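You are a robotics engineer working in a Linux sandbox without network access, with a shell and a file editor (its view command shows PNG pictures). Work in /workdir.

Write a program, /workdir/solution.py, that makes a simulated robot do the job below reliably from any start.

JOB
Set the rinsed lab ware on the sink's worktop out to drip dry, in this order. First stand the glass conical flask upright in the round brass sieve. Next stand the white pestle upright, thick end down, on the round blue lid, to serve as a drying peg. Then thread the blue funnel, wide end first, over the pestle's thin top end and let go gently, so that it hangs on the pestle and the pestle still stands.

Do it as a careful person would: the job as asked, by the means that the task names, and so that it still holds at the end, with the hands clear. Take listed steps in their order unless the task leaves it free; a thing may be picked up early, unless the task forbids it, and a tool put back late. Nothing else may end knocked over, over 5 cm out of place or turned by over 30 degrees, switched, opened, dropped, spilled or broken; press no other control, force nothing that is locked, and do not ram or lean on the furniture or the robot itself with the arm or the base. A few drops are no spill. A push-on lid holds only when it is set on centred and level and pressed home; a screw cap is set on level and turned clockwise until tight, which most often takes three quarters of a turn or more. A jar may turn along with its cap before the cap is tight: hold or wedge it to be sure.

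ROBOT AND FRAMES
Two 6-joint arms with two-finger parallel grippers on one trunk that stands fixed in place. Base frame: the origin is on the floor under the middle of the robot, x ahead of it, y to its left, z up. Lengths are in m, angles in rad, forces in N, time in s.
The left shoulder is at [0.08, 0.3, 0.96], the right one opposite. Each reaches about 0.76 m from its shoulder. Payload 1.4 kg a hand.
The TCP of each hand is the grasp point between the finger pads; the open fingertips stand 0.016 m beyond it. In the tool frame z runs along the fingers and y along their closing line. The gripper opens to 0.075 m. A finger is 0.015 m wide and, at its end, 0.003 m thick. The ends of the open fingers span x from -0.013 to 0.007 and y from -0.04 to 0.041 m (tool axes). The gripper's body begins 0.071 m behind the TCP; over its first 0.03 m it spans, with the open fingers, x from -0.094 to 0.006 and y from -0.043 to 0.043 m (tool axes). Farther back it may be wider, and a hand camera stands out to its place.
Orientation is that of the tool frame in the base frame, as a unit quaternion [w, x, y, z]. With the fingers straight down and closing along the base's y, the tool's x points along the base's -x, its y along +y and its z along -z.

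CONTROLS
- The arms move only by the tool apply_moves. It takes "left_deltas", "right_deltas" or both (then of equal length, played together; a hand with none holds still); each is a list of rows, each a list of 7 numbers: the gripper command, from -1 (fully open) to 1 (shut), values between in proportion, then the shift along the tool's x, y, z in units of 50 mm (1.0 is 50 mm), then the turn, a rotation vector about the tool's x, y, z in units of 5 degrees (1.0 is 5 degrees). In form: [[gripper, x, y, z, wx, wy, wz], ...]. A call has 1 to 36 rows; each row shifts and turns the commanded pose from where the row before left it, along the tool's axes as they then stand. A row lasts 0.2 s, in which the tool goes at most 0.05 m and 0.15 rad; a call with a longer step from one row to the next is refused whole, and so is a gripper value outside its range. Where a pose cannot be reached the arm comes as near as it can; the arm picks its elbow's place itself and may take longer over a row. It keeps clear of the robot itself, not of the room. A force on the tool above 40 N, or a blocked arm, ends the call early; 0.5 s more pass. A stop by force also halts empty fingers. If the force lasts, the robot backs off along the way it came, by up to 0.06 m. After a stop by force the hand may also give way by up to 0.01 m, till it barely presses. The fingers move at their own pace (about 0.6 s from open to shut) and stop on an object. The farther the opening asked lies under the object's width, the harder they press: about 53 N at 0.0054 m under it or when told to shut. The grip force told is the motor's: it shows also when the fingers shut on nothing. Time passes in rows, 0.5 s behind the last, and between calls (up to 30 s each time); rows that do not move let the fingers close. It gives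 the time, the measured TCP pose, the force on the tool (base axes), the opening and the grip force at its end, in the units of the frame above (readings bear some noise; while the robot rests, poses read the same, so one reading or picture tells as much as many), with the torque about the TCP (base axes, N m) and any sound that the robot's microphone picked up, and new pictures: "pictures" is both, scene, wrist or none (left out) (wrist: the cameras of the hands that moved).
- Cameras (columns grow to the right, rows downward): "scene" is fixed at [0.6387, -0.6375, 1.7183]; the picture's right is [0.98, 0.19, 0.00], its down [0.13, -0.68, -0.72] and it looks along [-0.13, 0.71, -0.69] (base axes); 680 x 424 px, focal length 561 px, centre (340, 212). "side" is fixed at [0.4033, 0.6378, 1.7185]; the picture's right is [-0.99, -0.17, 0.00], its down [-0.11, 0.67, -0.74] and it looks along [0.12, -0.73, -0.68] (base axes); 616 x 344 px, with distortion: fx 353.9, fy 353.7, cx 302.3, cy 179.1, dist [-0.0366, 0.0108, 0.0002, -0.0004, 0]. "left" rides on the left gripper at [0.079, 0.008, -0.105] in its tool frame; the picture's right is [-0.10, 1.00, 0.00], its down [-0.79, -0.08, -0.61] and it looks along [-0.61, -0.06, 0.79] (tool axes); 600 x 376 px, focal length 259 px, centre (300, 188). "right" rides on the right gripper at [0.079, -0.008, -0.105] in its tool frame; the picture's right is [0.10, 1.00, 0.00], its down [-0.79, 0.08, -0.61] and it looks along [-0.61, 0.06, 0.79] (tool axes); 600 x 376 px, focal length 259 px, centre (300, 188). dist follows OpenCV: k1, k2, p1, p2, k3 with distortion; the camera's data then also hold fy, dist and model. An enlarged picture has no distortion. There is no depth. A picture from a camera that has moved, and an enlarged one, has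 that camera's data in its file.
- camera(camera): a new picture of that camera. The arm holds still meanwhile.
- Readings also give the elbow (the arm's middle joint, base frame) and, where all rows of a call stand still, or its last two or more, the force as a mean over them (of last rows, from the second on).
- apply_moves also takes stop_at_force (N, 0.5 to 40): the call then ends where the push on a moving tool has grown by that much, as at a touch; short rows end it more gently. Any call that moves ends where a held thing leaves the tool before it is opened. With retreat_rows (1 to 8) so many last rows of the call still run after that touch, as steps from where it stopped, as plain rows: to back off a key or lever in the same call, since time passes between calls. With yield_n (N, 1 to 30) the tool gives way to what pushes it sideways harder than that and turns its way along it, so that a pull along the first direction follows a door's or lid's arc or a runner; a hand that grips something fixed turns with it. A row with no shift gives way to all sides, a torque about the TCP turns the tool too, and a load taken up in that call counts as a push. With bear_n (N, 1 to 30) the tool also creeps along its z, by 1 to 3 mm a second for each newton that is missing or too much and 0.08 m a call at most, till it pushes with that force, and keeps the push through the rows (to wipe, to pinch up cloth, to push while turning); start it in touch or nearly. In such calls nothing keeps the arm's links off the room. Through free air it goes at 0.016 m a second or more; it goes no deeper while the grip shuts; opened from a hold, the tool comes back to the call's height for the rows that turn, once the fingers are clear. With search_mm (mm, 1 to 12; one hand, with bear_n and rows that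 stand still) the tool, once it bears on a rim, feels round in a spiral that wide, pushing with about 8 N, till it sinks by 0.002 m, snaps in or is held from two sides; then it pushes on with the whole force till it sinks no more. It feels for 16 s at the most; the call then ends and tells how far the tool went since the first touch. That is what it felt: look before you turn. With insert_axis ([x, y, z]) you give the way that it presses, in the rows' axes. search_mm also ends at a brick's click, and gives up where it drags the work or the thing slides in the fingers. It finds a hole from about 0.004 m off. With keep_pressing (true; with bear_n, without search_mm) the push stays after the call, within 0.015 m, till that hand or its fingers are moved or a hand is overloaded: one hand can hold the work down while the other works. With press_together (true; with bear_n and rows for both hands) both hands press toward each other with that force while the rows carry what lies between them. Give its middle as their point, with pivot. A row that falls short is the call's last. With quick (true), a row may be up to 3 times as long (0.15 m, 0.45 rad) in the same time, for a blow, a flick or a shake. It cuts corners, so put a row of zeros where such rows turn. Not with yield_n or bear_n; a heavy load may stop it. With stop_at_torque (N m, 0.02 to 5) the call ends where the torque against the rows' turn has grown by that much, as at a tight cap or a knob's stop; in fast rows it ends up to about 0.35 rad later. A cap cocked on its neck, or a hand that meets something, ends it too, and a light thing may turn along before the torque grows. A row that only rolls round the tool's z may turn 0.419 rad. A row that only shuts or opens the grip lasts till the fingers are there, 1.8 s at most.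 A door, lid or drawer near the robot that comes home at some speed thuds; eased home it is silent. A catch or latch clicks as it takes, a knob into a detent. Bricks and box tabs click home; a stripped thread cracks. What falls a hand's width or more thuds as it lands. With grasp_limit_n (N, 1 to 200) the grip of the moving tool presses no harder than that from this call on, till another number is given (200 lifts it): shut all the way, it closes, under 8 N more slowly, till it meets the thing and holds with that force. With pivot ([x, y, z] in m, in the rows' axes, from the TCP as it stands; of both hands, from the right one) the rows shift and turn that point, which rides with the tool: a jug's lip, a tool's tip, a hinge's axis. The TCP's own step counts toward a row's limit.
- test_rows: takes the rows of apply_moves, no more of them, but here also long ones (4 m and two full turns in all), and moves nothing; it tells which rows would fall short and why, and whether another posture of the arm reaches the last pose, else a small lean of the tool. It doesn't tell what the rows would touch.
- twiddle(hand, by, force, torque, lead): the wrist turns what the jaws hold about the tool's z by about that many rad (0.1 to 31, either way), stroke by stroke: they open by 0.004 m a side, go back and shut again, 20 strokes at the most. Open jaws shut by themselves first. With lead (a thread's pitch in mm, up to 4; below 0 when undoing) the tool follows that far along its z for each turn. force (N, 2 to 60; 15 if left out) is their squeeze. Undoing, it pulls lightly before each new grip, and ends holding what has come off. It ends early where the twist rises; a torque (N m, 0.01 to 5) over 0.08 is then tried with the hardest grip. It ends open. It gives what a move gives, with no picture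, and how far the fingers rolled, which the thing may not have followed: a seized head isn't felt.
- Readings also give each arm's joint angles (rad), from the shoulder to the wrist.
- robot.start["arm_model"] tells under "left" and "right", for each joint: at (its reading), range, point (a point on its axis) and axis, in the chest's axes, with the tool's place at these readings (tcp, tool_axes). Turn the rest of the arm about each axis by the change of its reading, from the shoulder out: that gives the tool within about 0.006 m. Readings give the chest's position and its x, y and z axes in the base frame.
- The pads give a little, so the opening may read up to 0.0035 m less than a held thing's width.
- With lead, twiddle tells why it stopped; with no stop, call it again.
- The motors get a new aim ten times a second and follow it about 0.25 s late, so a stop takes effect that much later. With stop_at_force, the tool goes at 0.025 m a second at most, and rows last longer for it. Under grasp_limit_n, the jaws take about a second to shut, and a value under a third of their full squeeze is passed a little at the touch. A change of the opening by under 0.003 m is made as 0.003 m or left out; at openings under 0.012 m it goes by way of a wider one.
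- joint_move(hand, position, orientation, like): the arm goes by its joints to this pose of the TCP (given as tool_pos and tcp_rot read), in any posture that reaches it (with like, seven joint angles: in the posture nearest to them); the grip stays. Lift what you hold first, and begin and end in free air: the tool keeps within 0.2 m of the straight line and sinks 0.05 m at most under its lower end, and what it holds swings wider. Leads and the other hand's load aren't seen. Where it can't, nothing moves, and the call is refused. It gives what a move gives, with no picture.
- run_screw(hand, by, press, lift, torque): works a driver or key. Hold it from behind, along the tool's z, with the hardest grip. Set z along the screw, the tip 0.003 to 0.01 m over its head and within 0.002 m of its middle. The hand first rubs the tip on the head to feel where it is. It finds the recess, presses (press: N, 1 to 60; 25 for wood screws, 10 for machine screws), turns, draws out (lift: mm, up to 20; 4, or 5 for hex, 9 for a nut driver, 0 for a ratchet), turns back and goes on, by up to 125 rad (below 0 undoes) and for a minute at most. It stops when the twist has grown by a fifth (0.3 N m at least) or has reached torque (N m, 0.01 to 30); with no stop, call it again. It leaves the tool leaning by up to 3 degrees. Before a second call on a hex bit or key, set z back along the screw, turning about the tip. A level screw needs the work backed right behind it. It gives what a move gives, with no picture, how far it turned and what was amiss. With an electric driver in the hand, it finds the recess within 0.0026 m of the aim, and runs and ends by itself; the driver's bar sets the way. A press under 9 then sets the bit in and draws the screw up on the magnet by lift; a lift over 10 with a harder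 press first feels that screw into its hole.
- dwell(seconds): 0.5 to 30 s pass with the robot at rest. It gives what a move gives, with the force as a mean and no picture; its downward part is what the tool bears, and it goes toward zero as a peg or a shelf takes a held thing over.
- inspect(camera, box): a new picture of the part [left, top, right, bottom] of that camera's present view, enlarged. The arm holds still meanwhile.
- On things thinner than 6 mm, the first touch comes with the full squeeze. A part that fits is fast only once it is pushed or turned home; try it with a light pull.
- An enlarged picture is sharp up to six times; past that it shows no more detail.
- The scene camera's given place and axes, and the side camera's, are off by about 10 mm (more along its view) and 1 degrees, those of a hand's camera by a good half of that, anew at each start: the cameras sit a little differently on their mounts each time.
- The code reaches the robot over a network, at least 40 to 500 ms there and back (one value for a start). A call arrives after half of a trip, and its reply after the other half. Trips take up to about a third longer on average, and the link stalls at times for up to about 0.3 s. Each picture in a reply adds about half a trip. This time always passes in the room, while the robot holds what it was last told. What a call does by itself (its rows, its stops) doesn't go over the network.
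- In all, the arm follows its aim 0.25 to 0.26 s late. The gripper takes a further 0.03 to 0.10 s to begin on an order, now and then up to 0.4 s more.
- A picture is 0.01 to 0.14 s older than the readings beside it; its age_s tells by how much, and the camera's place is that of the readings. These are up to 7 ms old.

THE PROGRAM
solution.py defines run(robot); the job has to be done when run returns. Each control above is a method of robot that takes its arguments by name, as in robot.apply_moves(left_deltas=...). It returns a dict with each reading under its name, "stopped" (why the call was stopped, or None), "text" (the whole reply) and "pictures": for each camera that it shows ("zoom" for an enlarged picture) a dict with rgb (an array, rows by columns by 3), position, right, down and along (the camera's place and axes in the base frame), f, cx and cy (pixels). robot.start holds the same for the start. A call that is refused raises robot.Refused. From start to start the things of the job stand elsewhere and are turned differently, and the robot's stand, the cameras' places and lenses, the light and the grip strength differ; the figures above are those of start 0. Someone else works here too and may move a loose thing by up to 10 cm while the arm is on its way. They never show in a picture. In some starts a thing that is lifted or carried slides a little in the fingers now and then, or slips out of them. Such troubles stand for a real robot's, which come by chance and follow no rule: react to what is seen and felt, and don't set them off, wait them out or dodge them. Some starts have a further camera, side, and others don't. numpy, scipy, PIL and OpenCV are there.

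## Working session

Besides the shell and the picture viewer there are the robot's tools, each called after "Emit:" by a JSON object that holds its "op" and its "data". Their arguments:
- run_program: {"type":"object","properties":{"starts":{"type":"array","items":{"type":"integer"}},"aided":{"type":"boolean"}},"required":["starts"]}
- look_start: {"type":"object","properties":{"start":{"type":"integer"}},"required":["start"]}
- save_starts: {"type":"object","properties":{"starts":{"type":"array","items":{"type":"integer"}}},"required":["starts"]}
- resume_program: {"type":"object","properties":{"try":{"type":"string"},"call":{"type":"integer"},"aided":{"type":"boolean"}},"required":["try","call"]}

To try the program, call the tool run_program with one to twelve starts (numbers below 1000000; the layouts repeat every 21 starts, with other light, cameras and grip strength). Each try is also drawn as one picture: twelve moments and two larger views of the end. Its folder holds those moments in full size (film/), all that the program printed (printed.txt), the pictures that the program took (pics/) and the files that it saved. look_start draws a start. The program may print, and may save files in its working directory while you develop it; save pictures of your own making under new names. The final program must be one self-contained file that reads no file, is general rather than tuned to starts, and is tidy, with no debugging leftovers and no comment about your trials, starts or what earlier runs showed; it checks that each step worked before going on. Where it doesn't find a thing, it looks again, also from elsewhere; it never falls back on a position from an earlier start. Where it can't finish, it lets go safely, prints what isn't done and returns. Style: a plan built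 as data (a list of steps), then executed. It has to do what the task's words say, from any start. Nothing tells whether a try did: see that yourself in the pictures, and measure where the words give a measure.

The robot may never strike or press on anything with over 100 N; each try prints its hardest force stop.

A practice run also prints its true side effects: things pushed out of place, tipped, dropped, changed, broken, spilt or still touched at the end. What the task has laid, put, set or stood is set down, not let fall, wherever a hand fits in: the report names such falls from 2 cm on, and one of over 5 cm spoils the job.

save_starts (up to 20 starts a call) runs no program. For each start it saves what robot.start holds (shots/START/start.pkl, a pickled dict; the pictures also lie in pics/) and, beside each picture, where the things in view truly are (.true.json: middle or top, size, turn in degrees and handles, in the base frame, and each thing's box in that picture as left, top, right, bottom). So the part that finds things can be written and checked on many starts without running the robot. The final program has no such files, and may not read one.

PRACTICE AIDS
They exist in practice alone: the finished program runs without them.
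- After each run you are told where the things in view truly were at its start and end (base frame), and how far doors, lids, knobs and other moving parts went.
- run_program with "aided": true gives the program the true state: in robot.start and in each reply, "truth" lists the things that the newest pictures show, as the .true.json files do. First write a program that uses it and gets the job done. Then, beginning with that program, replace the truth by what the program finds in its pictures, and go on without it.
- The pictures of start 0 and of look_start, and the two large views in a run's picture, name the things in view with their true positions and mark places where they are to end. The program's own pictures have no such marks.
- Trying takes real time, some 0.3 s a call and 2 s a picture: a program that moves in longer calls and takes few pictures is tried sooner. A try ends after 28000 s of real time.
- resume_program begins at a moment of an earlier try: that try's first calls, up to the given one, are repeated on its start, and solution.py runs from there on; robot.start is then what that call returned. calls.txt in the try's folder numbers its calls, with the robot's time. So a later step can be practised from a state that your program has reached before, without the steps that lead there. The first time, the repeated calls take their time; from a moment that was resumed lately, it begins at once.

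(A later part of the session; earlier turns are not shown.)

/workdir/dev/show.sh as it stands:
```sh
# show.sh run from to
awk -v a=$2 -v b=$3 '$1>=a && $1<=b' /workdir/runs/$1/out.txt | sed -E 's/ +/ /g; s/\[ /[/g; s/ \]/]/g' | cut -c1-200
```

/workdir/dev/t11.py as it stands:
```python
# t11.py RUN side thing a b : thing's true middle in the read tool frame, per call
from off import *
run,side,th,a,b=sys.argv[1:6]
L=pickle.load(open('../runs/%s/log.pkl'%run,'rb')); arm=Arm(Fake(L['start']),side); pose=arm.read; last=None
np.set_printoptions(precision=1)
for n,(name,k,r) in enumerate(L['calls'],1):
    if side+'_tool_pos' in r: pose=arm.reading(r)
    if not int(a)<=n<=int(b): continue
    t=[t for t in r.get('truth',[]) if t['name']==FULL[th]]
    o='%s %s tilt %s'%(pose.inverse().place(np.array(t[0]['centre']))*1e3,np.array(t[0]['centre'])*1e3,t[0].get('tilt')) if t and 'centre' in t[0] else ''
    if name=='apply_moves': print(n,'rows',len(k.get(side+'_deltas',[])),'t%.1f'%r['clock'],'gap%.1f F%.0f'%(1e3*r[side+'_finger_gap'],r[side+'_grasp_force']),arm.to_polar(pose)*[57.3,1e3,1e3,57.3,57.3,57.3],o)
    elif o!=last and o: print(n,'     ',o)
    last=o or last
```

```bash
cd /workdir/dev; python t11.py 024_start66 left funnel 88 112 | cut -c1-130;  python t11.py 024_start66 left funnel 140 147 | cut -c1-130; sh show.sh 024_start87 45 127 | grep -v "slide miss" | sed -E 's/sd\[[^]]*\]//' | cut -c1-150; sh show.sh 024_start97 72 104 | sed -E 's/sd\[[^]]*\]//' | cut -c1-150
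```

```text
88 rows 3 t96.6 gap75.0 F0 [ -47.2  720.2 1051.7    1.6    8.    -2.4] [77.9 31.   9.7] [ 568. -208.  972.] tilt 0
91 rows 1 t99.3 gap14.7 F50 [ -47.2  719.6 1051.1    1.6    8.3   -2.3] [76.4 29.4  9.7] [ 567. -208.  973.] tilt 0
92 rows 5 t101.1 gap14.7 F50 [ -47.1  717.6 1094.7    1.6    6.6   -2.3] [76.1 29.9  8.6] [ 567. -207. 1017.] tilt 2
93 rows 3 t102.5 gap14.7 F50 [ -47.2  718.9 1080.5    1.5    8.5   -2.3] [76.9 30.3  8.6] [ 566. -206. 1002.] tilt 0
97 rows 15 t108.9 gap14.7 F49 [ -37.   619.7 1126.8    2.    -8.2   -2.2] [78.5 24.3 12.1] [ 586.  -69. 1050.] tilt 16
98       [78.5 24.3 12.1] [ 586.  -69. 1050.] tilt 17
100 rows 10 t113.0 gap14.7 F50 [ -29.2  650.2 1184.2   -4.2  -21.1   -1.4] [81.2 22.4 11.2] [ 672.  -22. 1112.] tilt 29
103 rows 7 t116.5 gap14.7 F50 [ -23.8  687.5 1196.    -1.4  -28.8   -1.3] [83.  20.6 10.6] [ 742.   19. 1128.] tilt 37
106 rows 6 t119.8 gap14.7 F50 [ -19.4  722.7 1198.1    0.5  -34.    -1.5] [91.1 18.4  5. ] [ 799.   57. 1125.] tilt 42
107       [76.6 18.3 12.1] [ 797.   58. 1141.] tilt 43
111 rows 6 t124.3 gap14.7 F50 [ -18.7  732.9 1184.4    1.   -34.4   -1.8] [83.4 18.4  5.1] [ 808.   64. 1118.] tilt 43
112 rows 3 t125.8 gap14.7 F49 [ -18.8  736.  1178.1    0.8  -32.7   -1.6] [83.5 19.1  4.9] [ 809.   64. 1110.] tilt 41
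140 rows 7 t172.6 gap14.5 F50 [ -44.9  668.9 1120.2    1.7    3.1   -1.7] [75.9 28.9 10.7] [ 557. -157. 1043.] tilt 5
143 rows 6 t175.8 gap14.5 F50 [ -46.5  715.8 1092.9    1.7    7.1   -1.8] [83.6 30.3  8.6] [ 571. -198. 1008.] tilt 0
144       [70.5 29.9  8.4] [ 572. -199. 1021.] tilt 1
145       [66.6 29.1  7.2] [ 571. -199. 1025.] tilt 2
 45 sc:fl29 si:si6,fl38 ri:si7,fl29 le:fl10 flask err[-0.2 0.6 0.6]  tilt0.1/0 arm[12. 8. -24.][0.9 5.5 1.8]
 45 again flask left r0.744 pitch-4 [122. 8.7] yaw32
 48 si:si26,fu30,li35,fl37,pe-5 le:fl3,pe21 arm[16. 7. -24.][0.2 5.5 1.9]
 53 sc:fl41 si:fl19 ri:si2,fl28 le:fl6 flask err[-0. 0.8 0.6]  tilt0.1/0 arm[12. 17. -22.][-0.5 5.3 2.]
 59 sc:fl32 le:fl0 flask err[0.1 0.8 0.6]  tilt0.1/0 arm[12. 17. -22.][-0.5 5.3 2.]
 67 sc:fl26 le:fl10 flask err[-0.1 1.1 0.6]  tilt0.1/0 arm[12. 11. -23.][-1. 5.6 2.8]
 73 sc:fl18 le:fl10 flask err[-0.1 1.2 0.6]  tilt0.1/0 arm[14. 10. -24.][-1. 5.4 3.]
 78 sc:li2,fl33 si:fl25 le:fl8 flask err[0.2 1.4 0.3]  tilt1.5/2 arm[15. 12. -24.][-0.9 5.5 3.3]
 78 PLACE flask sieve gap35.7 [-4.3 126.1 6.2] cost4
 82 si:si3,fu28,li35,fl22,pe-7 le:fl18 arm[18. 10. -23.][-0.8 5.1 3.3]
 84 si:li11,pe0 ri:li10,fl-1,pe20 pestle err[-0.6 -0.1 0.2]  tilt0.1/0 arm[18. 10. -23.][-0.8 5.1 3.3]
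 87 si:si13,fu28,li35,fl31,pe-10 le:fl25 arm[18. 8. -28.][-0.7 5.7 3.4]
 90 sc:fl11,pe5 si:li11,pe5 ri:li7,pe29 pestle err[0.5 -0. 0.1]  tilt0.1/0 arm[17. 6. -27.][-0.7 5.6 3.4]
 93 si:si22,fu27,li35,fl35,pe-10 le:fl21 arm[17. 6. -28.][-0.7 5.3 3.3]
 97 sc:li6,pe14 si:li11,pe5 ri:li7,pe30 le: pestle err[0.4 -0.1 -0.]  tilt0.1/0 arm[17. 6. -28.][-0.7 5.3 3.3]
102 sc:si14,li2,fl21 si:si27,fl37 ri:si26,li10,fl28 le:fl23 flask err[-0.2 0.8 0.4]  tilt2.7/3 at[-26.5 1.4 61.] arm[19. 7. -28.][-0.8 5.7 2.3]
107 si:si26,fl37 ri:si26,li10,fl33 le:fl23 flask err[-1.4 -1.3 1.4]  tilt0.4/0 at[-29.9 6.7 58.9] arm[19. 8. -28.][-0.9 6.1 2.2]
113 sc:si15,li6,fl19 si:si23,fl33 ri:si27,li6,fl20 le:fl24,pe7 flask err[-0.4 0.1 0.6]  tilt0.7/0 at[-28.6 4.9 7.1] arm[20. 7. -27.][0.7 5.4 1.4]
120 sc:si15,fl17 si:si23,fl34 ri:si29,li6,fl18 le:fl21 flask err[-1.1 0.2 0.4]  tilt0.5/0 at[-28.5 7.9 -0.1] arm[21. 9. -28.][0.8 5.4 1.3]
120 LET GO
127 sc:si18,fl32 si:si23,fl33 ri:si28,li6,fl29 le:si7,li6,fl20,pe31 flask err[0.1 0.6 0.1]  tilt0.7/1 at[-28.5 8.1 -0.4] arm[14. 9. -25.][0.6 5.5 1.7]
127 PICK pestle right r0.714 pitch14 [94. -2.] yaw0
 74 sc:si12,li13,fl36 si:si21,li26,fl29 ri:si25,fu7,li11,fl11 le:fl15 flask err[0.8 0.1 2.4]  tilt1.5/3 at[-7.4 -1. 76.9] arm[15. -6. -10.][1.1 3.2 -2
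 77 slide miss [0. -0.9 -0.1 0. 0.5 -0.2] lead [-3. -0.3 27.4 0.9 -3.1 -0.1]
 80 sc:si14,li6,fl35 si:si20,li22,fl32 le:fl15 flask err[0.3 0.1 2.5]  tilt0.7/3 at[-13.8 -2.5 56.] arm[15. -6. -10.][1.1 3.3 -2.4]
 84 slide miss [1.1 -0.1 1.5 0. -0.3 0.1] lead [4.8 0.9 11.5 0.5 -2.5 0.]
 88 sc:si13,fl28 si:si18,li14,fl19 ri:si19,fu7,li16,fl15 le:fl14 flask err[-0.3 0.2 2.4]  tilt0.5/2 at[-16. -3.3 7.9] arm[14. -6. -10.][1.1 3.2 -2.3]
 93 slide miss [-1.2 -1.2 -4.7 -0.7 1.1 0.] lead [-1.4 -2.4 -13.2 -0.9 2.1 -0.3]
 97 sc:si13,fl26 si:si18,li12,fl24 ri:si20,fu7,li16,fl18 le:fl15 flask err[0.6 0. 2.3]  tilt1.4/3 at[-10.7 -0.3 3.9] arm[14. -5. -9.][1. 3.2 -2.2]
 97 LET GO
 98 TRUE MOVE flask [3. -1. -2.] tilt 0 to [706. 484. 992.] hands [48, 795]
104 sc:si13,fl40 si:si18,li12,fl33 ri:si21,fu8,li16,fl15 le:si2,fl15 flask err[-1.4 1.2 2.8]  tilt0.8/0 at[-10.5 -1.2 2.3] arm[13. -4. -7.][0.7 2.9 -2
104 PICK pestle left r0.603 pitch26 [80. -2.] yaw0
```

```bash
cd /workdir; ls; cat build.sh; wc -l src/*.py; cat src/a_head.py src/b_things.py src/c_view.py
```

```text
__pycache__
build.sh
dev
pics
runs
shots
solution.py
src
start0
cd /workdir; cat src/a_head.py src/b_things.py src/c_view.py src/d_arm.py src/e_plan.py src/f_sight.py src/g_job.py > solution.py
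[ "$1" = final ] || cat dev/hook.py >> solution.py
python -m py_compile solution.py && wc -l solution.py
  121 src/a_head.py
  127 src/b_things.py
  178 src/c_view.py
  164 src/d_arm.py
  186 src/e_plan.py
  165 src/f_sight.py
  368 src/g_job.py
 1309 total
"""Set the rinsed lab ware out to drip dry: flask in the sieve, pestle on the lid, funnel on the pestle."""
import collections
import copy
import functools
import itertools

import cv2
import numpy as np
from scipy.ndimage import gaussian_filter1d, grey_dilation
from scipy.spatial.transform import Rotation

WORKTOP = 0.91
UP = np.array([0.0, 0.0, 1.0])
SEEN = 0.03  # the evidence from which a thing counts as seen in a picture

# The things are solids of revolution. Lengths in mm, profiles as (radius, height) from the axis round to the axis.
#   profile: the outer shape       rings: profile corners that show as whole circles (glass)
#   bulk: what to keep clear of    floor: the height at which another thing rests on it
#   grip: heights to take it at, the best first    room: how far off its middle a thing may be set
#   shallow: how far beyond the TCP its axis may lie in a grasp    mass: in g
SHAPES = {
    "flask": dict(profile=[(0, 0), (41, 3), (15.9, 109), (15.9, 142), (17.7, 144.3), (0, 144.3)],
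                  rings=(1, 4), grip=(122, 132), shallow=14, mass=220, faintest=0.28, band=1.2),
    "pestle": dict(profile=[(0, 0), (9.5, 0), (15.5, 4.5), (17.7, 11), (17.3, 18), (12, 40), (10, 52), (9, 116),
                            (6.5, 120), (0, 120)], grip=(80, 94, 108), shallow=10, mass=200, floor=47.5, faintest=0.4),
    "funnel": dict(profile=[(0, 0), (57.5, 0), (57.5, 6), (8.1, 72), (5.9, 125), (0, 125)], grip=(88, 100, 112),
                   shallow=10, mass=100,
                   bulk=[(0, 0), (77, 0), (77, 4), (57.5, 6), (8.1, 72), (5.9, 125), (0, 125)]),
    "sieve": dict(profile=[(0, 0), (100, 0), (100, 50), (0, 50)], floor=10, room=30,
                  bulk=[(0, 0), (100, 0), (100, 50), (97, 50), (97, 10), (0, 10)]),
    "lid": dict(profile=[(0, 0), (67.5, 0), (67.5, 12), (0, 12)], floor=3, room=15,
                bulk=[(0, 0), (67.5, 0), (67.5, 12), (65, 12), (65, 3), (0, 3)]),
}


def unit(v):
    return v / np.maximum(np.linalg.norm(v, axis=-1, keepdims=True), 1e-12)


def turn(rotvec):
    return Rotation.from_rotvec(rotvec).as_matrix()


def rotvec_of(R):
    return Rotation.from_matrix(R).as_rotvec()


def swing(a, b):
    """The smallest rotation that takes direction a to direction b."""
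    axis = np.cross(a, b)
    return turn(unit(axis) * np.arctan2(np.linalg.norm(axis), np.dot(a, b)))


def heading(angle):
    return np.stack([np.cos(angle), np.sin(angle), np.zeros_like(angle)], -1)


def tool_axes(yaw, pitch, roll=0.0):
    """The tool's axes, pointing along yaw and down by pitch, with the closing line rolled out of the level."""
    yaw, pitch, roll = np.broadcast_arrays(np.asarray(yaw, float), pitch, roll)
    z = heading(yaw) * np.cos(pitch)[..., None] - UP * np.sin(pitch)[..., None]
    level = heading(yaw + np.pi / 2)
    y = level * np.cos(roll)[..., None] + np.cross(z, level) * np.sin(roll)[..., None]
    return np.stack([np.cross(y, z), y, z], -1)


def grid(*axes):
    return np.stack(np.meshgrid(*axes, indexing="ij"), -1).reshape(-1, len(axes))


def span(half, step):
    n = int(round(half / step))
    return np.arange(-n, n + 1) * step


class Trouble(Exception):
    """A step did not go as meant."""
    weight = 2


class Change(Trouble):
    """A thing is no longer where the move was planned for."""
    weight = 1


class DeadEnd(Trouble):
    """There is no way on from how things are seen to stand."""
    weight = 7


class Body:
    """A rigid frame: place p and axes R."""

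    def __init__(self, p, R=None):
        self.p = np.array(p, float)
        self.R = np.eye(3) if R is None else np.array(R, float)

    def __matmul__(self, other):
        return Body(self.p + self.R @ other.p, self.R @ other.R)

    def inverse(self):
        return Body(-self.R.T @ self.p, self.R.T)

    def place(self, points):
        return points @ self.R.T + self.p

    def put(self, other):
        self.p, self.R = other.p.copy(), other.R.copy()

    def shifted(self, by):
        return Body(self.p + by, self.R)

    def moved(self, twist):
        """A copy, shifted by twist[:3] and turned about its origin by twist[3:]."""
        twin = copy.copy(self)
        twin.p, twin.R = self.p + twist[:3], turn(twist[3:]) @ self.R
        return twin

    def twist_to(self, other):
        return np.r_[other.p - self.p, rotvec_of(other.R @ self.R.T)]


class Thing(Body):
    """A solid of revolution; p is the middle of its foot, the z of R its axis."""
    CELL, REACH, BELOW = 0.002, 0.24, 0.12

    def __init__(self, name, p=(0, 0, WORKTOP), R=None):
        super().__init__(p, R)
        shape = SHAPES[name]
        self.name = name
        self.profile = np.array(shape["profile"]) / 1000
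        self.bulk = np.array(shape.get("bulk", shape["profile"])) / 1000
        self.rings, self.faintest = shape.get("rings", ()), shape.get("faintest", 0.62)
        self.grips = np.array(shape.get("grip", ())) / 1000
        self.floor, self.room, self.band, self.shallow, self.mass = (
            shape.get(key, 0) / 1000 for key in ("floor", "room", "band", "shallow", "mass"))
        self.width, self.height = self.profile.max(0)
        free = np.ones((int(0.4 / self.CELL), int(self.REACH / self.CELL)), np.uint8)
        cv2.fillPoly(free, [np.round((self.bulk + [0, self.BELOW]) / self.CELL).astype(np.int32)], 0)
        self.field = cv2.distanceTransform(free, cv2.DIST_L2, 5) * self.CELL

    @property
    def axis(self):
        return self.R[:, 2]

    @property
    def middle(self):
        return self.at(self.height / 2)

    @property
    def tilt(self):
        return np.degrees(np.arccos(np.clip(self.axis[2], -1, 1)))

    def at(self, h):
        return self.p + h * self.axis

    def offset(self, points):
        """How far points lie to the side of its foot."""
        return np.linalg.norm((points - self.p)[..., :2], axis=-1)

    def radius(self, h):
        return np.interp(h, self.profile[1:-1, 1], self.profile[1:-1, 0])

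    def distance(self, points):
        q = (points - self.p) @ self.R
        rows, cols = self.field.shape
        row = np.clip((q[..., 2] + self.BELOW) / self.CELL + 0.5, 0, rows - 1).astype(int)
        col = np.minimum(np.hypot(q[..., 0], q[..., 1]) / self.CELL + 0.5, cols - 1).astype(int)
        return self.field[row, col]

    def skin(self):
        """Points over its surface, in its own frame."""
        rings = [(self.bulk[:, 0].max(), 0.0)] + [(self.radius(h), h) for h in self.height * np.array([0.2, 0.4, 0.65, 1])]
        return np.vstack([r * heading(np.linspace(0, 2 * np.pi, max(4, int(r / 0.003)), endpoint=False)) + h * UP
                          for r, h in rings])

    def outline(self, eye, count=120):
        """About so many points and tangents of the edges that it shows to a camera at eye."""
        step = (2 * self.height + 8 * self.width) / count
        e = self.R.T @ (eye - self.p)
        facing = np.arctan2(e[1], e[0])
        corner, side = self.profile, np.diff(self.profile, axis=0)
        normal = unit(side[:, ::-1] * [1, -1])
        cosine = (normal * (corner[:-1] - [0, e[2]])).sum(1) / np.maximum(normal[:, 0] * np.hypot(*e[:2]), 1e-9)
        limb = np.arccos(np.clip(cosine, -1, 1))
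        points, tangents = [], []
        for k, sign in itertools.product(range(1, len(side)), (-1, 1)):
            if side[k - 1, 0] * side[k, 1] > side[k - 1, 1] * side[k, 0]:
                low, high = (0, np.pi) if k in self.rings else sorted(limb[k - 1:k + 1])
                angle = facing + sign * (low + (high - low) * spread((high - low) * corner[k, 0], step))
                points.append(corner[k, 0] * heading(angle) + corner[k, 1] * UP)
                tangents.append(heading(angle + np.pi / 2))
            if abs(cosine[k]) < 1:
                plane = np.array([heading(facing + sign * limb[k]), UP])
                along = spread(np.hypot(*side[k]), step)[:, None]
                points.append((corner[k] + along * side[k]) @ plane)
                tangents.append(np.ones_like(along) * unit(side[k]) @ plane)
        points, tangents = np.vstack(points) @ self.R.T + self.p, np.vstack(tangents) @ self.R.T
        if self.rings:
            return points, tangents
        shown = ~self.pierced(eye, points, -0.0007)[0].any(1)
        return points[shown], tangents[shown]

    def pierced(self, eye, points, margin):
        """For samples along the rays from eye: whether they are inside, their radii, and how far towards the point."""
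        e, rays = self.R.T @ (eye - self.p), (points - eye) @ self.R
        length = np.linalg.norm(rays, axis=1, keepdims=True)
        size = np.hypot(self.height / 2, self.width)
        t = (rays / length @ (self.height / 2 * UP - e))[:, None] + np.linspace(-size, size, 40)
        q = e + t[..., None] * (rays / length)[:, None]
        r, h = np.hypot(q[..., 0], q[..., 1]), q[..., 2]
        return (np.abs(h - self.height / 2) < self.height / 2 + margin) & (r < self.radius(h) + margin), r, t / length

    def hides(self, eye, points):
        """Which of the points it hides from a camera at eye; a dish does so with its wall alone."""
        inside, r, way = self.pierced(eye, points, 0.002)
        return (inside & (way > 0) & (way < 1) & (r > (self.width - 0.006 if self.room else -1))).any(1)


def spread(length, step):
    """Fractions that lie about step apart along a length."""
    n = int(round(length / step))
    return (np.arange(n) + 0.5) / max(n, 1)


class Fingers(Body):
    """The two fingers' edges as their own hand's camera sees them; the frame is the tool's."""
    EDGE = np.array([(-39.5, 1.6, -22), (-5.8, 0, 16), (6.8, 0, 16), (6.8, 3, 16), (6.8, 7.7, -10.2),
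                     (6.8, 21, -42)]) / 1000

    def __init__(self, arm):
        super().__init__(arm.p, arm.R)
        self.gap, self.faintest, self.band = arm.gap, 0.5, 0

    @property
    def middle(self):
        return self.p

    def outline(self, eye, count=120):
        points, tangents = [], []
        for sign in (-1, 1):
            edge = (self.EDGE + [0, self.gap / 2, 0]) * [1, sign, 1]
            for a, b in zip(edge, edge[1:]):
                along = spread(np.linalg.norm(b - a), 0.26 / count)[:, None]
                points.append(a + along * (b - a))
                tangents.append(np.ones_like(along) * unit(b - a))
        return np.vstack(points) @ self.R.T + self.p, np.vstack(tangents) @ self.R.T



class Camera:
    """A camera on its rig: an arm, or a stand of its own."""

    def __init__(self, name, picture, arm=None):
        axes = Rotation.from_matrix(np.c_[picture["right"], picture["down"], picture["along"]]).as_matrix()
        eye = Body(picture["position"], axes)
        self.name, self.first, self.rig = name, picture, arm or eye
        self.mount = self.rig.inverse() @ eye
        self.f, self.centre = picture["f"], np.array([picture["cx"], picture["cy"]])
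        self.size = np.array(picture["rgb"].shape[1::-1])

    @property
    def eye(self):
        return self.rig @ self.mount

    def box(self, points):
        """The part of its picture to enlarge for these points; None where they are out of view."""
        q = self.eye.inverse().place(points)
        uv = self.centre + self.f * q[:, :2] / np.maximum(q[:, 2:], 1e-3)
        low, high = np.clip([uv.min(0), uv.max(0)], 0, self.size)
        if (high - low).min() < 8:
            return None
        half = self.size / 2 * np.clip(((high - low) / self.size).max(), 0.18, 0.98)
        middle = np.clip((low + high) / 2, half, self.size - half)
        return np.r_[middle - half, middle + half].astype(int).tolist()


class View:
    """A picture; it holds as long as its camera stays where it is."""
    COARSE = 4

    def __init__(self, camera, picture, arms=()):
        self.camera, self.f = camera, picture["f"]
        self.centre = np.array([picture["cx"], picture["cy"]]) - 0.5
        self.image = picture["rgb"].astype(np.float32)
        self.size = np.array(self.image.shape[1::-1])
        self.fields = {}
        self.clear = self.clear_depth(arms)

    def clear_depth(self, arms):
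        """Over a coarse grid of pixels: how far the view is free of the arms."""
        eye = self.camera.eye
        cols, rows = np.meshgrid(*[np.arange(self.COARSE // 2, n + self.COARSE, self.COARSE) for n in self.size])
        rays = unit(np.dstack([(np.dstack([cols, rows]) - self.centre) / self.f, np.ones(cols.shape)]))
        depth = np.full(cols.shape, np.inf)
        for arm in arms:
            _, middles, radii = arm.balls(arm.p, arm.R, arm.gap)
            for middle, radius in zip(eye.inverse().place(middles), radii):
                if np.linalg.norm(middle) > radius + 0.028:
                    along = rays @ middle
                    hit = (along > 0) & (middle @ middle - along ** 2 < radius ** 2)
                    depth[hit] = np.minimum(depth, along * rays[..., 2])[hit]
        depth[[0, -2, -1]] = depth[:, [0, -2, -1]] = 0
        return depth

    def project(self, points, tangents):
        """For edge points: their pixels, the edges' normals in the picture, and whether they are in sight."""
        eye = self.camera.eye
        q, t = ((points - eye.p) @ eye.R).astype(np.float32), (tangents @ eye.R).astype(np.float32)
        flat = q[..., :2] / np.maximum(q[..., 2:], 1e-3)
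        uv = self.centre + self.f * flat
        normals = unit(t[..., :2] - flat * t[..., 2:])[..., ::-1] * [1, -1]
        col, row = np.moveaxis(np.clip(uv, 0, self.size - 1).astype(int) // self.COARSE, -1, 0)
        return uv, normals, (q[..., 2] > 0.02) & (q[..., 2] < self.clear[row, col])

    def scale(self, point):
        """Pixels to the metre at a point."""
        eye = self.camera.eye
        return self.f / max((point - eye.p) @ eye.R[:, 2], 0.05)

    def field(self, blur):
        """The edges as vectors of twice their normals' angle, up to 1 long, blurred by so many pixels."""
        level = max(0, int(round(2 * np.log2(blur))))
        if level not in self.fields:
            blur = 2 ** (level / 2)
            smooth = cv2.GaussianBlur(self.image, (0, 0), max(0.7, 0.4 * blur))
            gx, gy = (cv2.Sobel(smooth, cv2.CV_32F, *order) for order in ((1, 0), (0, 1)))
            tensor = np.dstack([(gx * gx - gy * gy).sum(2), 2 * (gx * gy).sum(2), (gx * gx + gy * gy).sum(2)])
            tensor = cv2.GaussianBlur(tensor, (0, 0), 0.7 * blur)
            self.fields[level] = tensor[..., :2] / (tensor[..., 2:] + 1.5 * np.median(tensor[..., 2]) + 1)
        return self.fields[level]

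    def evidence(self, points, tangents, blur, least=0.25):
        """For outlines: above 0 where the picture shows them, below 0 where it should and does not."""
        uv, n, shown = self.project(points, tangents)
        col, row = np.moveaxis(np.clip(uv + 0.5, 0, self.size - 1).astype(int), -1, 0)
        edge = self.field(blur)[row, col]
        agree = edge[..., 0] * (n[..., 0] ** 2 - n[..., 1] ** 2) + edge[..., 1] * 2 * n[..., 0] * n[..., 1]
        return ((agree - least) * shown).mean(-1)

    def edges(self, uv, normals, reach, band):
        """The nearest strong edge, or band of edges, along each normal: its offset in pixels and its strength."""
        pad = int(6 + 4 * band)
        across, along = np.arange(-2 * reach - pad, 2 * reach + pad + 1) / 2, np.arange(-3, 4) * 1.5
        spots = (uv[:, None, None] + across[:, None, None] * normals[:, None, None]
                 + along[:, None] * (normals[:, ::-1] * [1, -1])[:, None, None]).astype(np.float32)
        cut = cv2.remap(self.image, spots.reshape(len(uv), -1, 2), None, cv2.INTER_LINEAR,
                        borderMode=cv2.BORDER_REPLICATE).reshape(*spots.shape[:3], 3).mean(2)
        slope = np.linalg.norm(gaussian_filter1d(cut, 2, axis=1, order=1), axis=2)
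        slope = gaussian_filter1d(slope, 2 * band + 0.1, axis=1)[:, pad - 1:1 - pad]
        a, b, c, across = slope[:, :-2], slope[:, 1:-1], slope[:, 2:], across[pad:-pad]
        merit = ((b >= a) & (b > c)) * np.sqrt(b) * np.exp(-(across / reach) ** 2)
        best = np.arange(len(uv)), merit.argmax(1)
        offset = across[best[1]] + 0.25 * (a - c)[best] / np.minimum((a - 2 * b + c)[best], -1e-6)
        return offset, b[best] * (merit[best] > 0)

    def sweep(self, thing, feet):
        """The evidence for the thing standing upright at each of these feet (of one height)."""
        model, eye = Thing(thing.name, (0, 0, 0)), self.camera.eye.p - feet
        ring = np.round(np.log(np.hypot(eye[:, 0], eye[:, 1]) + 0.02) / 0.2)
        found = np.zeros(len(feet))
        for k in np.unique(ring):
            at = np.flatnonzero(ring == k)
            points, tangents = model.outline(np.array([np.exp(0.2 * k) - 0.02, 0, eye[0, 2]]), 60)
            blur = 0.003 * self.scale(feet[at].mean(0))
            for part in np.array_split(at, len(at) // 3000 + 1):
                spin = turn(-np.arctan2(eye[part, 1], eye[part, 0])[:, None] * UP)
                found[part] = self.evidence(points @ spin + feet[part, None], tangents @ spin, min(blur, 4))
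        return found

    def outline(self, model, others, count):
        """A model's edges, less those behind the others, and the share of them that this leaves."""
        eye = self.camera.eye.p
        points, tangents = model.outline(eye, count)
        free = np.ones(len(points), bool)
        for other in others:
            free &= ~other.hides(eye, points)
        return points[free], tangents[free], free.mean()

    def seek(self, model, root, others):
        """The likeliest pose of a model by random search, as multiples of the columns of root."""
        points, tangents, _ = self.outline(model, others, 60)
        scale, rng = self.scale(points.mean(0)), np.random.default_rng(0)
        unsure = np.linalg.norm(root[:3]) + 0.08 * np.linalg.norm(root[3:])
        tries = 1.25 * rng.normal(size=(int(np.clip(3e7 * unsure ** 2, 200, 8000)), 6))
        best = np.zeros((1, 6))
        for blur, keep in ((0.003, 60), (0.002, 30), (0.002, 10), (0.0012, 5), (0.0012, 1)):
            tries = np.vstack([best, tries])
            twists = tries @ root.T
            spin = turn(-twists[:, 3:])
            merit = self.evidence((points - model.p) @ spin + model.p + twists[:, None, :3], tangents @ spin,
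                                  blur * scale) - 0.005 * (tries ** 2).sum(1)
            best = tries[np.argsort(-merit)[:keep]]
            size = (len(best) * min(25, len(tries) // keep + 10), 6)
            tries = best[rng.integers(len(best), size=size[0])] \
                + min(0.6, 3 * blur / unsure) * rng.normal(size=size) * rng.uniform(0.2, 1.5, (size[0], 1))
        return best[0]

    def locate(self, model, doubt, others=()):
        """Fit a model whose pose has the covariance doubt. Gives the fitted model, its covariance, the evidence."""
        root, eye = np.linalg.cholesky(doubt), self.camera.eye
        points, tangents, share = self.outline(model, others, 60)
        if share < 0.15 or share * self.project(points, tangents)[2].mean() < 0.15:
            return model, doubt, 0.0
        x, scale = self.seek(model, root, others), self.scale(points.mean(0))
        error = np.hypot(0.3, (0.0004 + 0.5 * model.band) * scale)
        for reach in np.array([0.0025, 0.0018, 0.0012, 0.0012]) + model.band:
            reach, guess = max(2, round(reach * scale)), model.moved(root @ x)
            points, tangents, share = self.outline(guess, others, 140)
            uv, n, shown = self.project(points, tangents)
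            if shown.sum() < 12:
                return model, doubt, 0.0
            offset, strength = self.edges(uv, n, reach, model.band * scale)
            q = eye.inverse().place(points)
            slope = (np.c_[n, -(n * q[:, :2]).sum(1) / q[:, 2]] * self.f / q[:, 2:]) @ eye.R.T
            swell = np.sign(((points - guess.middle) * slope).sum(1))
            J = np.c_[np.c_[slope, np.cross(points - guess.p, slope)] @ root, 0.7 * error * swell]
            trust = shown * strength ** 2 / (strength ** 2 + 0.5) / error ** 2 / 8
            step = np.zeros(7)
            for width in (1.0, 0.7, 0.5, 0.5):
                weight = trust / (1 + ((offset - J @ step) / (width * reach)) ** 2) ** 2
                unsure = np.linalg.inv(J.T @ (J * weight[:, None]) + np.eye(7))
                step = unsure @ (J.T @ (weight * offset) - np.r_[x, 0])
            x = x + step[:6]
        evidence = share * self.evidence(points, tangents, 0.0012 * scale, model.faintest)
        return model.moved(root @ x), root @ unsure[:6, :6] @ root.T, float(evidence)
```

```bash
cd /workdir; cat src/d_arm.py src/e_plan.py
```

```text
def capped(twist, shift, angle):
    return np.concatenate([part * min(1, most / (np.linalg.norm(part) + 1e-9))
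                           for part, most in ((twist[:3], shift), (twist[3:], angle))])


class Arm(Body):
    """One arm. Its frame is the tool's true pose: the readings corrected by what the cameras have shown."""
    WRIST = np.array([-0.043, 0.0, -0.167])
    WRIST_LINK = 0.0737
    FULL_GAP = 0.075
    LADEN = 0.004  # how much more of its length it spares when it carries something

    def __init__(self, robot, name):
        self.robot, self.name = robot, name
        joints = np.array(robot.start["arm_model"][name]["point"]) + robot.start["chest position"]
        self.base = joints[0] * [1, 1, 0]
        self.shoulder = np.hypot(*(joints[1] - joints[0])[:2]), joints[1][2]
        self.upper, self.fore = np.linalg.norm(joints[3] - joints[1]), np.linalg.norm(joints[4] - joints[3])
        self.read = self.aim = self.sighted = self.reading(robot.start)
        super().__init__(self.read.p, self.read.R)
        self.gap, self.grip, self.held = robot.start[name + "_finger_gap"], -1.0, None
        self.spare = 0.003  # nearer than this to its full length, the arm is unsteady

    def reading(self, reply):
        w, x, y, z = reply[self.name + "_tcp_rot"]
        return Body(reply[self.name + "_tool_pos"], Rotation.from_quat([x, y, z, w]).as_matrix())

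    def note(self, reply):
        """Move the pose, and what is held, by as much as the readings have moved."""
        read, before = self.reading(reply), self.inverse()
        self.put(Body(self.p + read.p - self.read.p, read.R @ self.read.R.T @ self.R))
        if self.held:
            self.held.put(self @ before @ self.held)
        self.read, self.gap = read, reply[self.name + "_finger_gap"]

    def as_read(self, p, R):
        return p - self.p + self.read.p, R @ self.R.T @ self.read.R

    def bearing(self, p):
        return np.arctan2(p[..., 1] - self.base[1], p[..., 0] - self.base[0])

    def distance(self, p):
        return np.hypot(p[..., 1] - self.base[1], p[..., 0] - self.base[0])

    def posture(self, p, R):
        """For tool poses: how far inside its limits the arm stays (m), and its shoulder, elbow and wrist."""
        p, R = self.as_read(p, R)
        centre = p + R @ self.WRIST
        out = heading(self.bearing(centre))
        forward, rise = (R[..., 2] * out).sum(-1), R[..., 2, 2]
        slope = np.arctan2(rise, forward)
        wrist = centre - self.WRIST_LINK * (out * np.cos(slope)[..., None] + UP * np.sin(slope)[..., None])
        shoulder = self.base + out * self.shoulder[0] + UP * self.shoulder[1]
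        far, high = ((wrist - shoulder) * out).sum(-1), (wrist - shoulder)[..., 2]
        length = np.maximum(np.hypot(far, high), 1e-3)
        lift = np.arctan2(high, far) + np.arccos(
            np.clip((self.upper ** 2 + length ** 2 - self.fore ** 2) / (2 * self.upper * length), -1, 1))
        elbow = shoulder + self.upper * (out * np.cos(lift)[..., None] + UP * np.sin(lift)[..., None])
        bend = np.arctan2((wrist - elbow)[..., 2], ((wrist - elbow) * out).sum(-1)) - slope
        slack = np.minimum.reduce([self.upper + self.fore - self.spare - length, length - 0.12, 0.3 * (1.75 - bend),
                                   0.3 * (bend + 1.25), 0.3 * (np.hypot(forward, rise) - 0.3), 0.3 * (2.9 - lift)])
        return slack, shoulder, elbow, wrist

    def hand_balls(self, gap):
        """Balls (x, y, z, radius) in the tool frame that cover fingers, gripper, wrist and camera."""
        finger = np.array([(1, 3, 11, 6), (0, 4, -3, 7), (-1, 6, -18, 8), (-3, 9, -34, 10), (-5, 12, -50, 12),
                           (-5, 12, -66, 12), (-18, 5, -12, 8), (-28, 8, -34, 14), (-36, 10, -58, 18),
                           (-68, 10, -60, 18)]) + [0, 500 * gap, 0, 0]
        side = 9 if self.name == "left" else -9
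        body = [(x, y, -84, 20) for x in (-14, -44, -74) for y in (-28, 0, 28)]
        body += [(-43, 0, -120, 32), (-43, 0, -160, 33), (-43, 0, -200, 36), (-90, 0, -167, 36)]
        body += [(x, side, -117, 9) for x in (0, 20, 40, 60)] + [(87, side, -116, 17)]
        return np.vstack([finger, finger * [1, -1, 1, 1], body]) / 1000

    def balls(self, p, R, gap, load=None):
        """For tool poses: the arm's slack, and middles and radii of balls that cover the arm and its load."""
        local = self.hand_balls(gap)
        if load is not None:
            local = np.vstack([local, np.c_[load, np.zeros(len(load))]])
        slack, shoulder, elbow, wrist = self.posture(p, R)
        links = [wrist + t * (elbow - wrist) for t in np.linspace(0, 1, 7)]
        links += [elbow + t * (shoulder - elbow) for t in np.linspace(0.2, 1, 5)]
        middles = np.concatenate([p[..., None, :] + local[:, :3] @ np.swapaxes(R, -1, -2), np.stack(links, -2)], -2)
        return slack, middles, np.r_[local[:, 3], np.full(len(links), 0.042)]

    def send(self, rows, aim):
        try:
            reply = self.robot.apply_moves(**{self.name + "_deltas": rows})
        except self.robot.Refused as refusal:
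            raise Trouble(f"a move was refused: {refusal}") from refusal
        self.note(reply)
        self.aim = self.read if reply["stopped"] else aim
        if reply["stopped"]:
            if "force" in reply["stopped"] and self.posture(aim.p, aim.R)[0] < 2 * self.LADEN:
                self.spare += 0.004
            raise Trouble(f"the {self.name} arm stopped: {reply['stopped']}")

    def within_reach(self, pose):
        """The pose, drawn in where it lies beyond the stretched arm."""
        beyond = np.clip((self.LADEN if self.held else 0) - self.posture(pose.p, pose.R)[0], 0, 0.03)
        return pose.shifted(-beyond * heading(self.bearing(pose.p))) if self.distance(pose.p) > 0.4 else pose

    def command(self, poses):
        """Play true poses, one to a row."""
        for part in np.array_split(poses, -(-len(poses) // 36)):
            rows, aim = [], self.aim
            for pose in map(self.within_reach, part):
                before, aim = aim, Body(*self.as_read(pose.p, pose.R))
                step = before.inverse() @ aim
                rows.append([self.grip, *(step.p / 0.05).tolist(), *(np.degrees(rotvec_of(step.R)) / 5).tolist()])
            self.send(rows, aim)

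    @property
    def lead(self):
        """The twist by which the command runs ahead of the soft joints."""
        return self.read.twist_to(self.aim)

    def bearing_lead(self, pose):
        """The lead that bears the arm and its load at a pose, against weight and friction."""
        mass = self.held.mass if self.held else 0
        across = heading(self.bearing(pose.p) + np.pi / 2)
        return np.r_[(0.006 + 0.16 * mass) * self.distance(pose.p) * UP, -0.28 * mass * across]

    def follow(self, poses, speed, lead=None):
        """Go through poses at speed (m/s), starting and ending softly."""
        keys = [self.moved(self.lead)] + [pose.moved(self.bearing_lead(pose) if lead is None else lead) for pose in poses]
        twists = [a.twist_to(b) for a, b in zip(keys, keys[1:])]
        marks = np.cumsum([0] + [max(np.linalg.norm(twist[:3]) / (0.2 * speed),
                                     np.linalg.norm(twist[3:]) / min(0.09, 0.8 * speed), 1e-6) for twist in twists])
        pace = np.r_[0.35, np.ones(int(marks[-1]) + 1), 0.35]
        places = np.interp(np.cumsum(pace) / pace.sum() * marks[-1], marks, np.arange(len(keys))) * (1 - 1e-9)
        self.command([keys[int(s)].moved(s % 1 * twists[int(s)]) for s in places])

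    def slide(self, goal, within=0.002, tries=5, speed=0.05):
        """Go straight to a near goal, and work off what the soft joints leave of the way."""
        goal = self.within_reach(goal)
        usual = self.bearing_lead(goal) / 2
        rising = goal.p[2] > self.p[2] + 0.008
        self.follow([goal], speed, None if rising else usual + capped(self.lead - usual, 0.02, 0.04))
        for _ in range(tries):
            miss = self.twist_to(goal)
            if np.linalg.norm(miss[:3]) < within and np.linalg.norm(miss[3:]) < max(0.012, 4 * within):
                break
            lead = self.lead - miss + capped(miss, 0.01, 0.03)
            self.follow([goal], speed, usual + capped(lead - usual, 0.025, 0.05))
        if np.linalg.norm(goal.p - self.p) > 0.02:
            raise Trouble(f"the {self.name} arm did not get where it should")

    def set_gap(self, gap):
        self.grip = float(1 - 2 * gap / self.FULL_GAP)
        self.send([[self.grip, 0, 0, 0, 0, 0, 0]], self.aim)

    def to_polar(self, pose):
        """A pose as bearing, distance, height, yaw off the bearing, pitch and roll."""
        bearing, z = self.bearing(pose.p), pose.R[:, 2]
        off = (np.arctan2(z[1], z[0]) - bearing + np.pi) % (2 * np.pi) - np.pi
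        return np.array([bearing, self.distance(pose.p), pose.p[2], off, np.arctan2(-z[2], np.hypot(*z[:2])),
                         np.arctan2(pose.R[2, 1], -pose.R[2, 0])])

    def from_polar(self, q):
        bearing, distance, height, off, pitch, roll = np.moveaxis(q, -1, 0)
        return (self.base + distance[..., None] * heading(bearing) + height[..., None] * UP,
                tool_axes(bearing + off, pitch, roll))

STAND_OFF = 0.065
LIFT = 0.025
NEAR_ENOUGH = 0.745  # from this distance, an arm can take a thing with ease
DETOUR = 25  # the cost of setting a thing down on the way
IMPOSSIBLE = 1000
YAWS = np.radians([0, -10, 10, -20, 20, -32, 32, -45, 45])
PITCHES = np.radians([-12, -8, -4, 0, 4, 8, 14, 20, 26, 33, 41, 50])

# A stroke's side, the hand's pitch, roll and yaw, its height to spare, the first push's angle, the distance to end at.
STROKE_LIMITS = np.array([(-1, -0.5, 0.0, -0.3, 0.008, 0.4, NEAR_ENOUGH), (1, 0.1, 1.4, 0.6, 0.07, 1.0, 0.77)])

# A way to set a thing down: where its foot goes, where the fingers point, and from how high it comes.
Way = collections.namedtuple("Way", "cost foot yaw rise")


def clearance(arm, p, R, gap, things, load=None, other=None):
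    """For tool poses: the arm's slack, and the least distance of arm and load to things, worktop and other arm."""
    slack, middles, radii = arm.balls(p, R, gap, load)
    room = (middles[..., :-12, 2] - radii[:-12]).min(-1) - WORKTOP + 0.004
    for thing in things:
        room = np.minimum(room, (thing.distance(middles) - radii).min(-1))
    if other:
        _, theirs, _ = other.balls(other.p, other.R, other.gap)
        apart = np.linalg.norm(middles[..., ::5, None, :] - theirs[::6], axis=-1)
        room = np.minimum(room, apart.min((-1, -2)) - 0.09)
    return slack, room


def unease(slack, room):
    """The cost of being near the arm's limits or near an obstacle."""
    lack = np.maximum(-0.014 - slack, 0.003 - room)
    return (np.maximum(0.015 - slack, 0) / 0.01) ** 2 + (np.minimum(slack, 0) / 0.0015) ** 2 \
        + (np.maximum(0.028 - room, 0) / 0.008) ** 2 + IMPOSSIBLE * (lack > 0) * (1 + 100 * lack)


def improve(judge, tries, scale):
    """The cheapest of the tries, bettered by a random search in steps of about scale."""
    rng, best = np.random.default_rng(0), tries[:0]
    for shrink in (1, 0.7, 0.5, 0.35, 0.25, 0.15, 0):
        tries = np.concatenate([best, tries])
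        best = tries[np.argsort(judge(tries))[:4]]
        tries = np.repeat(best, 15, 0)
        tries += shrink * scale * rng.normal(size=tries.shape) * rng.integers(2, size=tries.shape)
    return best[0]


def route(arm, goal, things, other):
    """A clear way for the arm and its load to the goal, low where it carries something."""
    load = (arm.inverse() @ arm.held).place(arm.held.skin()) if arm.held else None
    a, b = arm.to_polar(arm), arm.to_polar(goal)
    blend = np.array([np.interp(np.linspace(0, 4, 45), np.arange(5), row) for row in np.eye(5)]).T

    def poses(vias):
        ends = np.ones((len(vias), 1, 1))
        return arm.from_polar(blend @ np.concatenate([ends * a, vias, ends * b], 1))

    def judge(vias):
        p, R = poses(vias)
        slack, room = clearance(arm, p, R, arm.gap, things, load, other)
        slack[:, [0, 1, -2, -1]], room[:, [0, -1]] = 1, 1
        steps = np.linalg.norm(np.diff(p, axis=1), axis=-1) + 0.1 * np.linalg.norm(np.diff(R, axis=1), axis=(-1, -2))
        worry = unease(slack + 0.002, room)
        height = 5 * (p[:, 1:, 2] - WORKTOP) if arm.held else 0
        return (steps * (1 + height + worry[:, 1:])).sum(1) + 0.02 * worry.max(1), worry.max(1)

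    straight = a + (b - a) * np.array([[0.25], [0.5], [0.75]])
    best, rng = straight[None], np.random.default_rng(0)
    if judge(best)[1][0] > 1:
        scale = np.array([0.12, 0.06, 0.05, 0.1, 0.0 if arm.held else 0.15, 0.0])
        vias = a + (b - a) * np.sort(rng.uniform(-0.4, 1.4, (240, 3, 1)).clip(0, 1), axis=1)
        vias[..., 0] += rng.normal(0, 0.12, (240, 1))
        vias[..., 1] -= rng.uniform(0, 0.2, (240, 1)) * rng.uniform(0, 1, (240, 3))
        vias[..., 2] = np.maximum(vias[..., 2], rng.uniform(1.0, 1.25, (240, 1)))
        best = improve(lambda tries: judge(tries)[0], np.concatenate([best, vias]), scale)[None]
        if judge(best)[1][0] >= IMPOSSIBLE:
            raise Trouble(f"no clear way for the {arm.name} arm")
    p, R = poses(best)
    return [Body(*pose) for pose in zip(p[0, 1:-1], R[0, 1:-1])] + [goal]


def drawn_back(p, R, by):
    """Tool poses drawn back off a thing: along the fingers but never downward, and dipping where they were level."""
    x, y, z = np.moveaxis(R, -1, 0)
    dip = np.maximum(z[..., 2:] + 0.2, 0) * by / STAND_OFF
    return (p - by * unit(z - UP * np.maximum(z[..., 2:], 0)),
            np.stack([x * np.cos(dip) - z * np.sin(dip), y, z * np.cos(dip) + x * np.sin(dip)], -1))


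def grip_pose(foot, yaw, grasp):
    """Tool poses on an upright thing; a grasp is (pitch, height on the thing, its axis' depth beyond the TCP)."""
    R = tool_axes(yaw, grasp[..., 0])
    return foot + grasp[..., 1:2] * UP - grasp[..., 2:3] * R[..., 2], R


def visit_cost(arm, p, R, rise, things, spare=0):
    """The cost of coming to tool poses with an open hand and of leaving them upward by rise, or the reverse."""
    places, axes = zip((p + rise * UP, R), *(drawn_back(p, R, by) for by in np.linspace(0, STAND_OFF, 4)))
    slack, room = clearance(arm, np.array(places), np.array(axes), arm.FULL_GAP, things)
    return unease(slack.min(0) - spare, room.min(0))


def pick_costs(arm, thing, foot, things):
    """The possible grasps of a thing that stands at foot, each with its best yaw and its cost."""
    grasps = grid(PITCHES, thing.grips, np.linspace(-0.002, thing.shallow, 4))
    pitch, height, depth = grasps.T
    yaws = arm.bearing(foot) + YAWS
    costs = visit_cost(arm, *grip_pose(foot, yaws, grasps[:, None]), LIFT, things) + (YAWS / 0.5) ** 2
    total = costs.min(1) + ((pitch - 0.35) / 0.3) ** 2 + 60 * (height - thing.grips[0]) \
        + ((depth + 0.002) / 0.006) ** 2 + 5 * (depth / thing.shallow) ** 4 + 4 * arm.distance(foot)
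    best = np.arange(0, len(grasps), 4) + total.reshape(-1, 4).argmin(1)
    best = best[total[best] < IMPOSSIBLE]
    return grasps[best], yaws[costs[best].argmin(1)], total[best]


def held_grasp(arm):
    """The grasp in which the arm really has its load."""
    axis, fingers, reach = arm.held.axis, arm.R[:, 2], arm.p - arm.held.p
    height, back = np.linalg.lstsq(np.c_[axis, fingers], reach, rcond=None)[0]
    return np.array([np.arcsin(-fingers @ axis), height, -back])


def upright_pose(arm, foot, yaw):
    """The tool's pose, pointing along yaw, at which its load stands upright at foot."""
    spin = swing(arm.held.axis, UP)
    fingers = spin @ arm.R[:, 2]
    spin = turn((yaw - np.arctan2(fingers[1], fingers[0])) * UP) @ spin
    return Body(foot + spin @ (arm.p - arm.held.p), spin @ arm.R)


def place_costs(arm, grasps, feet, rise, things):
    """For each grasp and foot: the best yaw to set the thing down with, and its cost."""
    yaws = arm.bearing(feet)[:, None] + YAWS
    p, R = grip_pose(feet[:, None], yaws, grasps[:, None, None])
    cost = visit_cost(arm, p, R, rise, things, arm.LADEN) + (YAWS / 0.5) ** 2
    return yaws[np.arange(len(feet)), cost.argmin(2)], cost.min(2)


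def seats(arm, support):
    """Feet for a thing on a support, their costs, and how far it has to rise to clear the support's top."""
    ring = heading(arm.bearing(support.p) + np.radians([180, 120, 240, 60, 300]))
    offsets = np.vstack([np.zeros(3), support.room / 2 * ring, support.room * ring][:3 if support.room else 1])
    cost = (np.linalg.norm(offsets, axis=1) / 0.015) ** 2
    return support.at(support.floor) + offsets, cost, support.height - support.floor + 0.016


def strokes(arm, hook, held, thing, things, choices):
    """Costs and tool poses of drawing a thing nearer with the rim of a hook, which has the pose held in the hand.

    The hand turns so that the rim stands out beyond the fingers. It comes down beside the thing, and pushes it
    sideways and ever more towards the arm as the rim gets behind it. The rim has to touch it low, lest it tip.
    """
    side, pitch, roll, yaw, spare, first, end = np.clip(choices, *STROKE_LIMITS).T
    side, bearing = np.sign(side), arm.bearing(thing.p)
    R = tool_axes(bearing + side * yaw, pitch, -side * roll)
    hand, load = arm.hand_balls(0.015), held.place(hook.skin())
    high = spare - np.minimum((R[:, 2] @ hand[:, :3].T - hand[:, 3]).min(1), (R[:, 2] @ load.T).min(1) + 0.005)
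    behind = np.minimum(first[:, None] + 0.15 * np.arange(6), 1.0)
    push, drift = (heading(bearing + side[:, None] * (np.pi / 2 + behind - lag)) for lag in (0, 0.12))
    drift = np.cumsum(drift, 1) - drift[:, :1]
    drift *= ((end - arm.distance(thing.p)) / (drift[:, -1] @ heading(bearing)))[:, None, None]
    rim = held.place(hook.width * heading(span(np.pi, 0.15)) + 0.006 * UP) @ np.swapaxes(R, -1, -2)
    touch = rim[:, None] + thing.radius(high[:, None] + rim[..., 2])[:, None, :, None] * push[:, :, None]
    touch = np.take_along_axis(touch, (touch @ push[..., None]).argmax(2)[..., None], 2)[:, :, 0]
    R, at_thing = R[:, None], thing.p - touch * [1, 1, 0] + high[:, None, None] * UP
    off = -side[:, None, None] * heading(bearing + np.pi / 2) * [[0.03], [0.018]] + [0.08 * UP, 0 * UP]
    p = at_thing + drift
    p = np.concatenate([p[:, :1] + off, p, p[:, -1:] + off[:, ::-1]], 1)
    slack, room = clearance(arm, p, R, 0.015, things, load)
    snag = clearance(arm, at_thing, R, 0.015, [thing], load[hook.skin()[:, 2] > 0.04])[1]
    passing = [other.offset(thing.p + drift) - other.width - thing.width for other in things]
    cost = unease(slack[:, 2:-2].min(1) - arm.LADEN, np.hstack([room, snag + 0.002, *passing]).min(1)) \
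        + 2 * roll ** 2 + ((1 - first) / 0.2) ** 2 + ((end - NEAR_ENOUGH) / 0.012) ** 2 \
        + (np.maximum(high + touch[..., 2].max(1) - 0.05, 0) / 0.014) ** 2
    return cost, p, R


def best_stroke(*setting):
    """The best choice for strokes in this setting."""
    tries = np.random.default_rng(0).uniform(*STROKE_LIMITS, (600, 7))
    return improve(lambda choices: strokes(*setting, choices)[0], tries, np.ptp(STROKE_LIMITS, axis=0) / 5)[None]


def held_pose(grasp):
    """The pose in the tool frame of a thing in this grasp."""
    return Body(*grip_pose(np.zeros(3), 0.0, grasp)).inverse()
```

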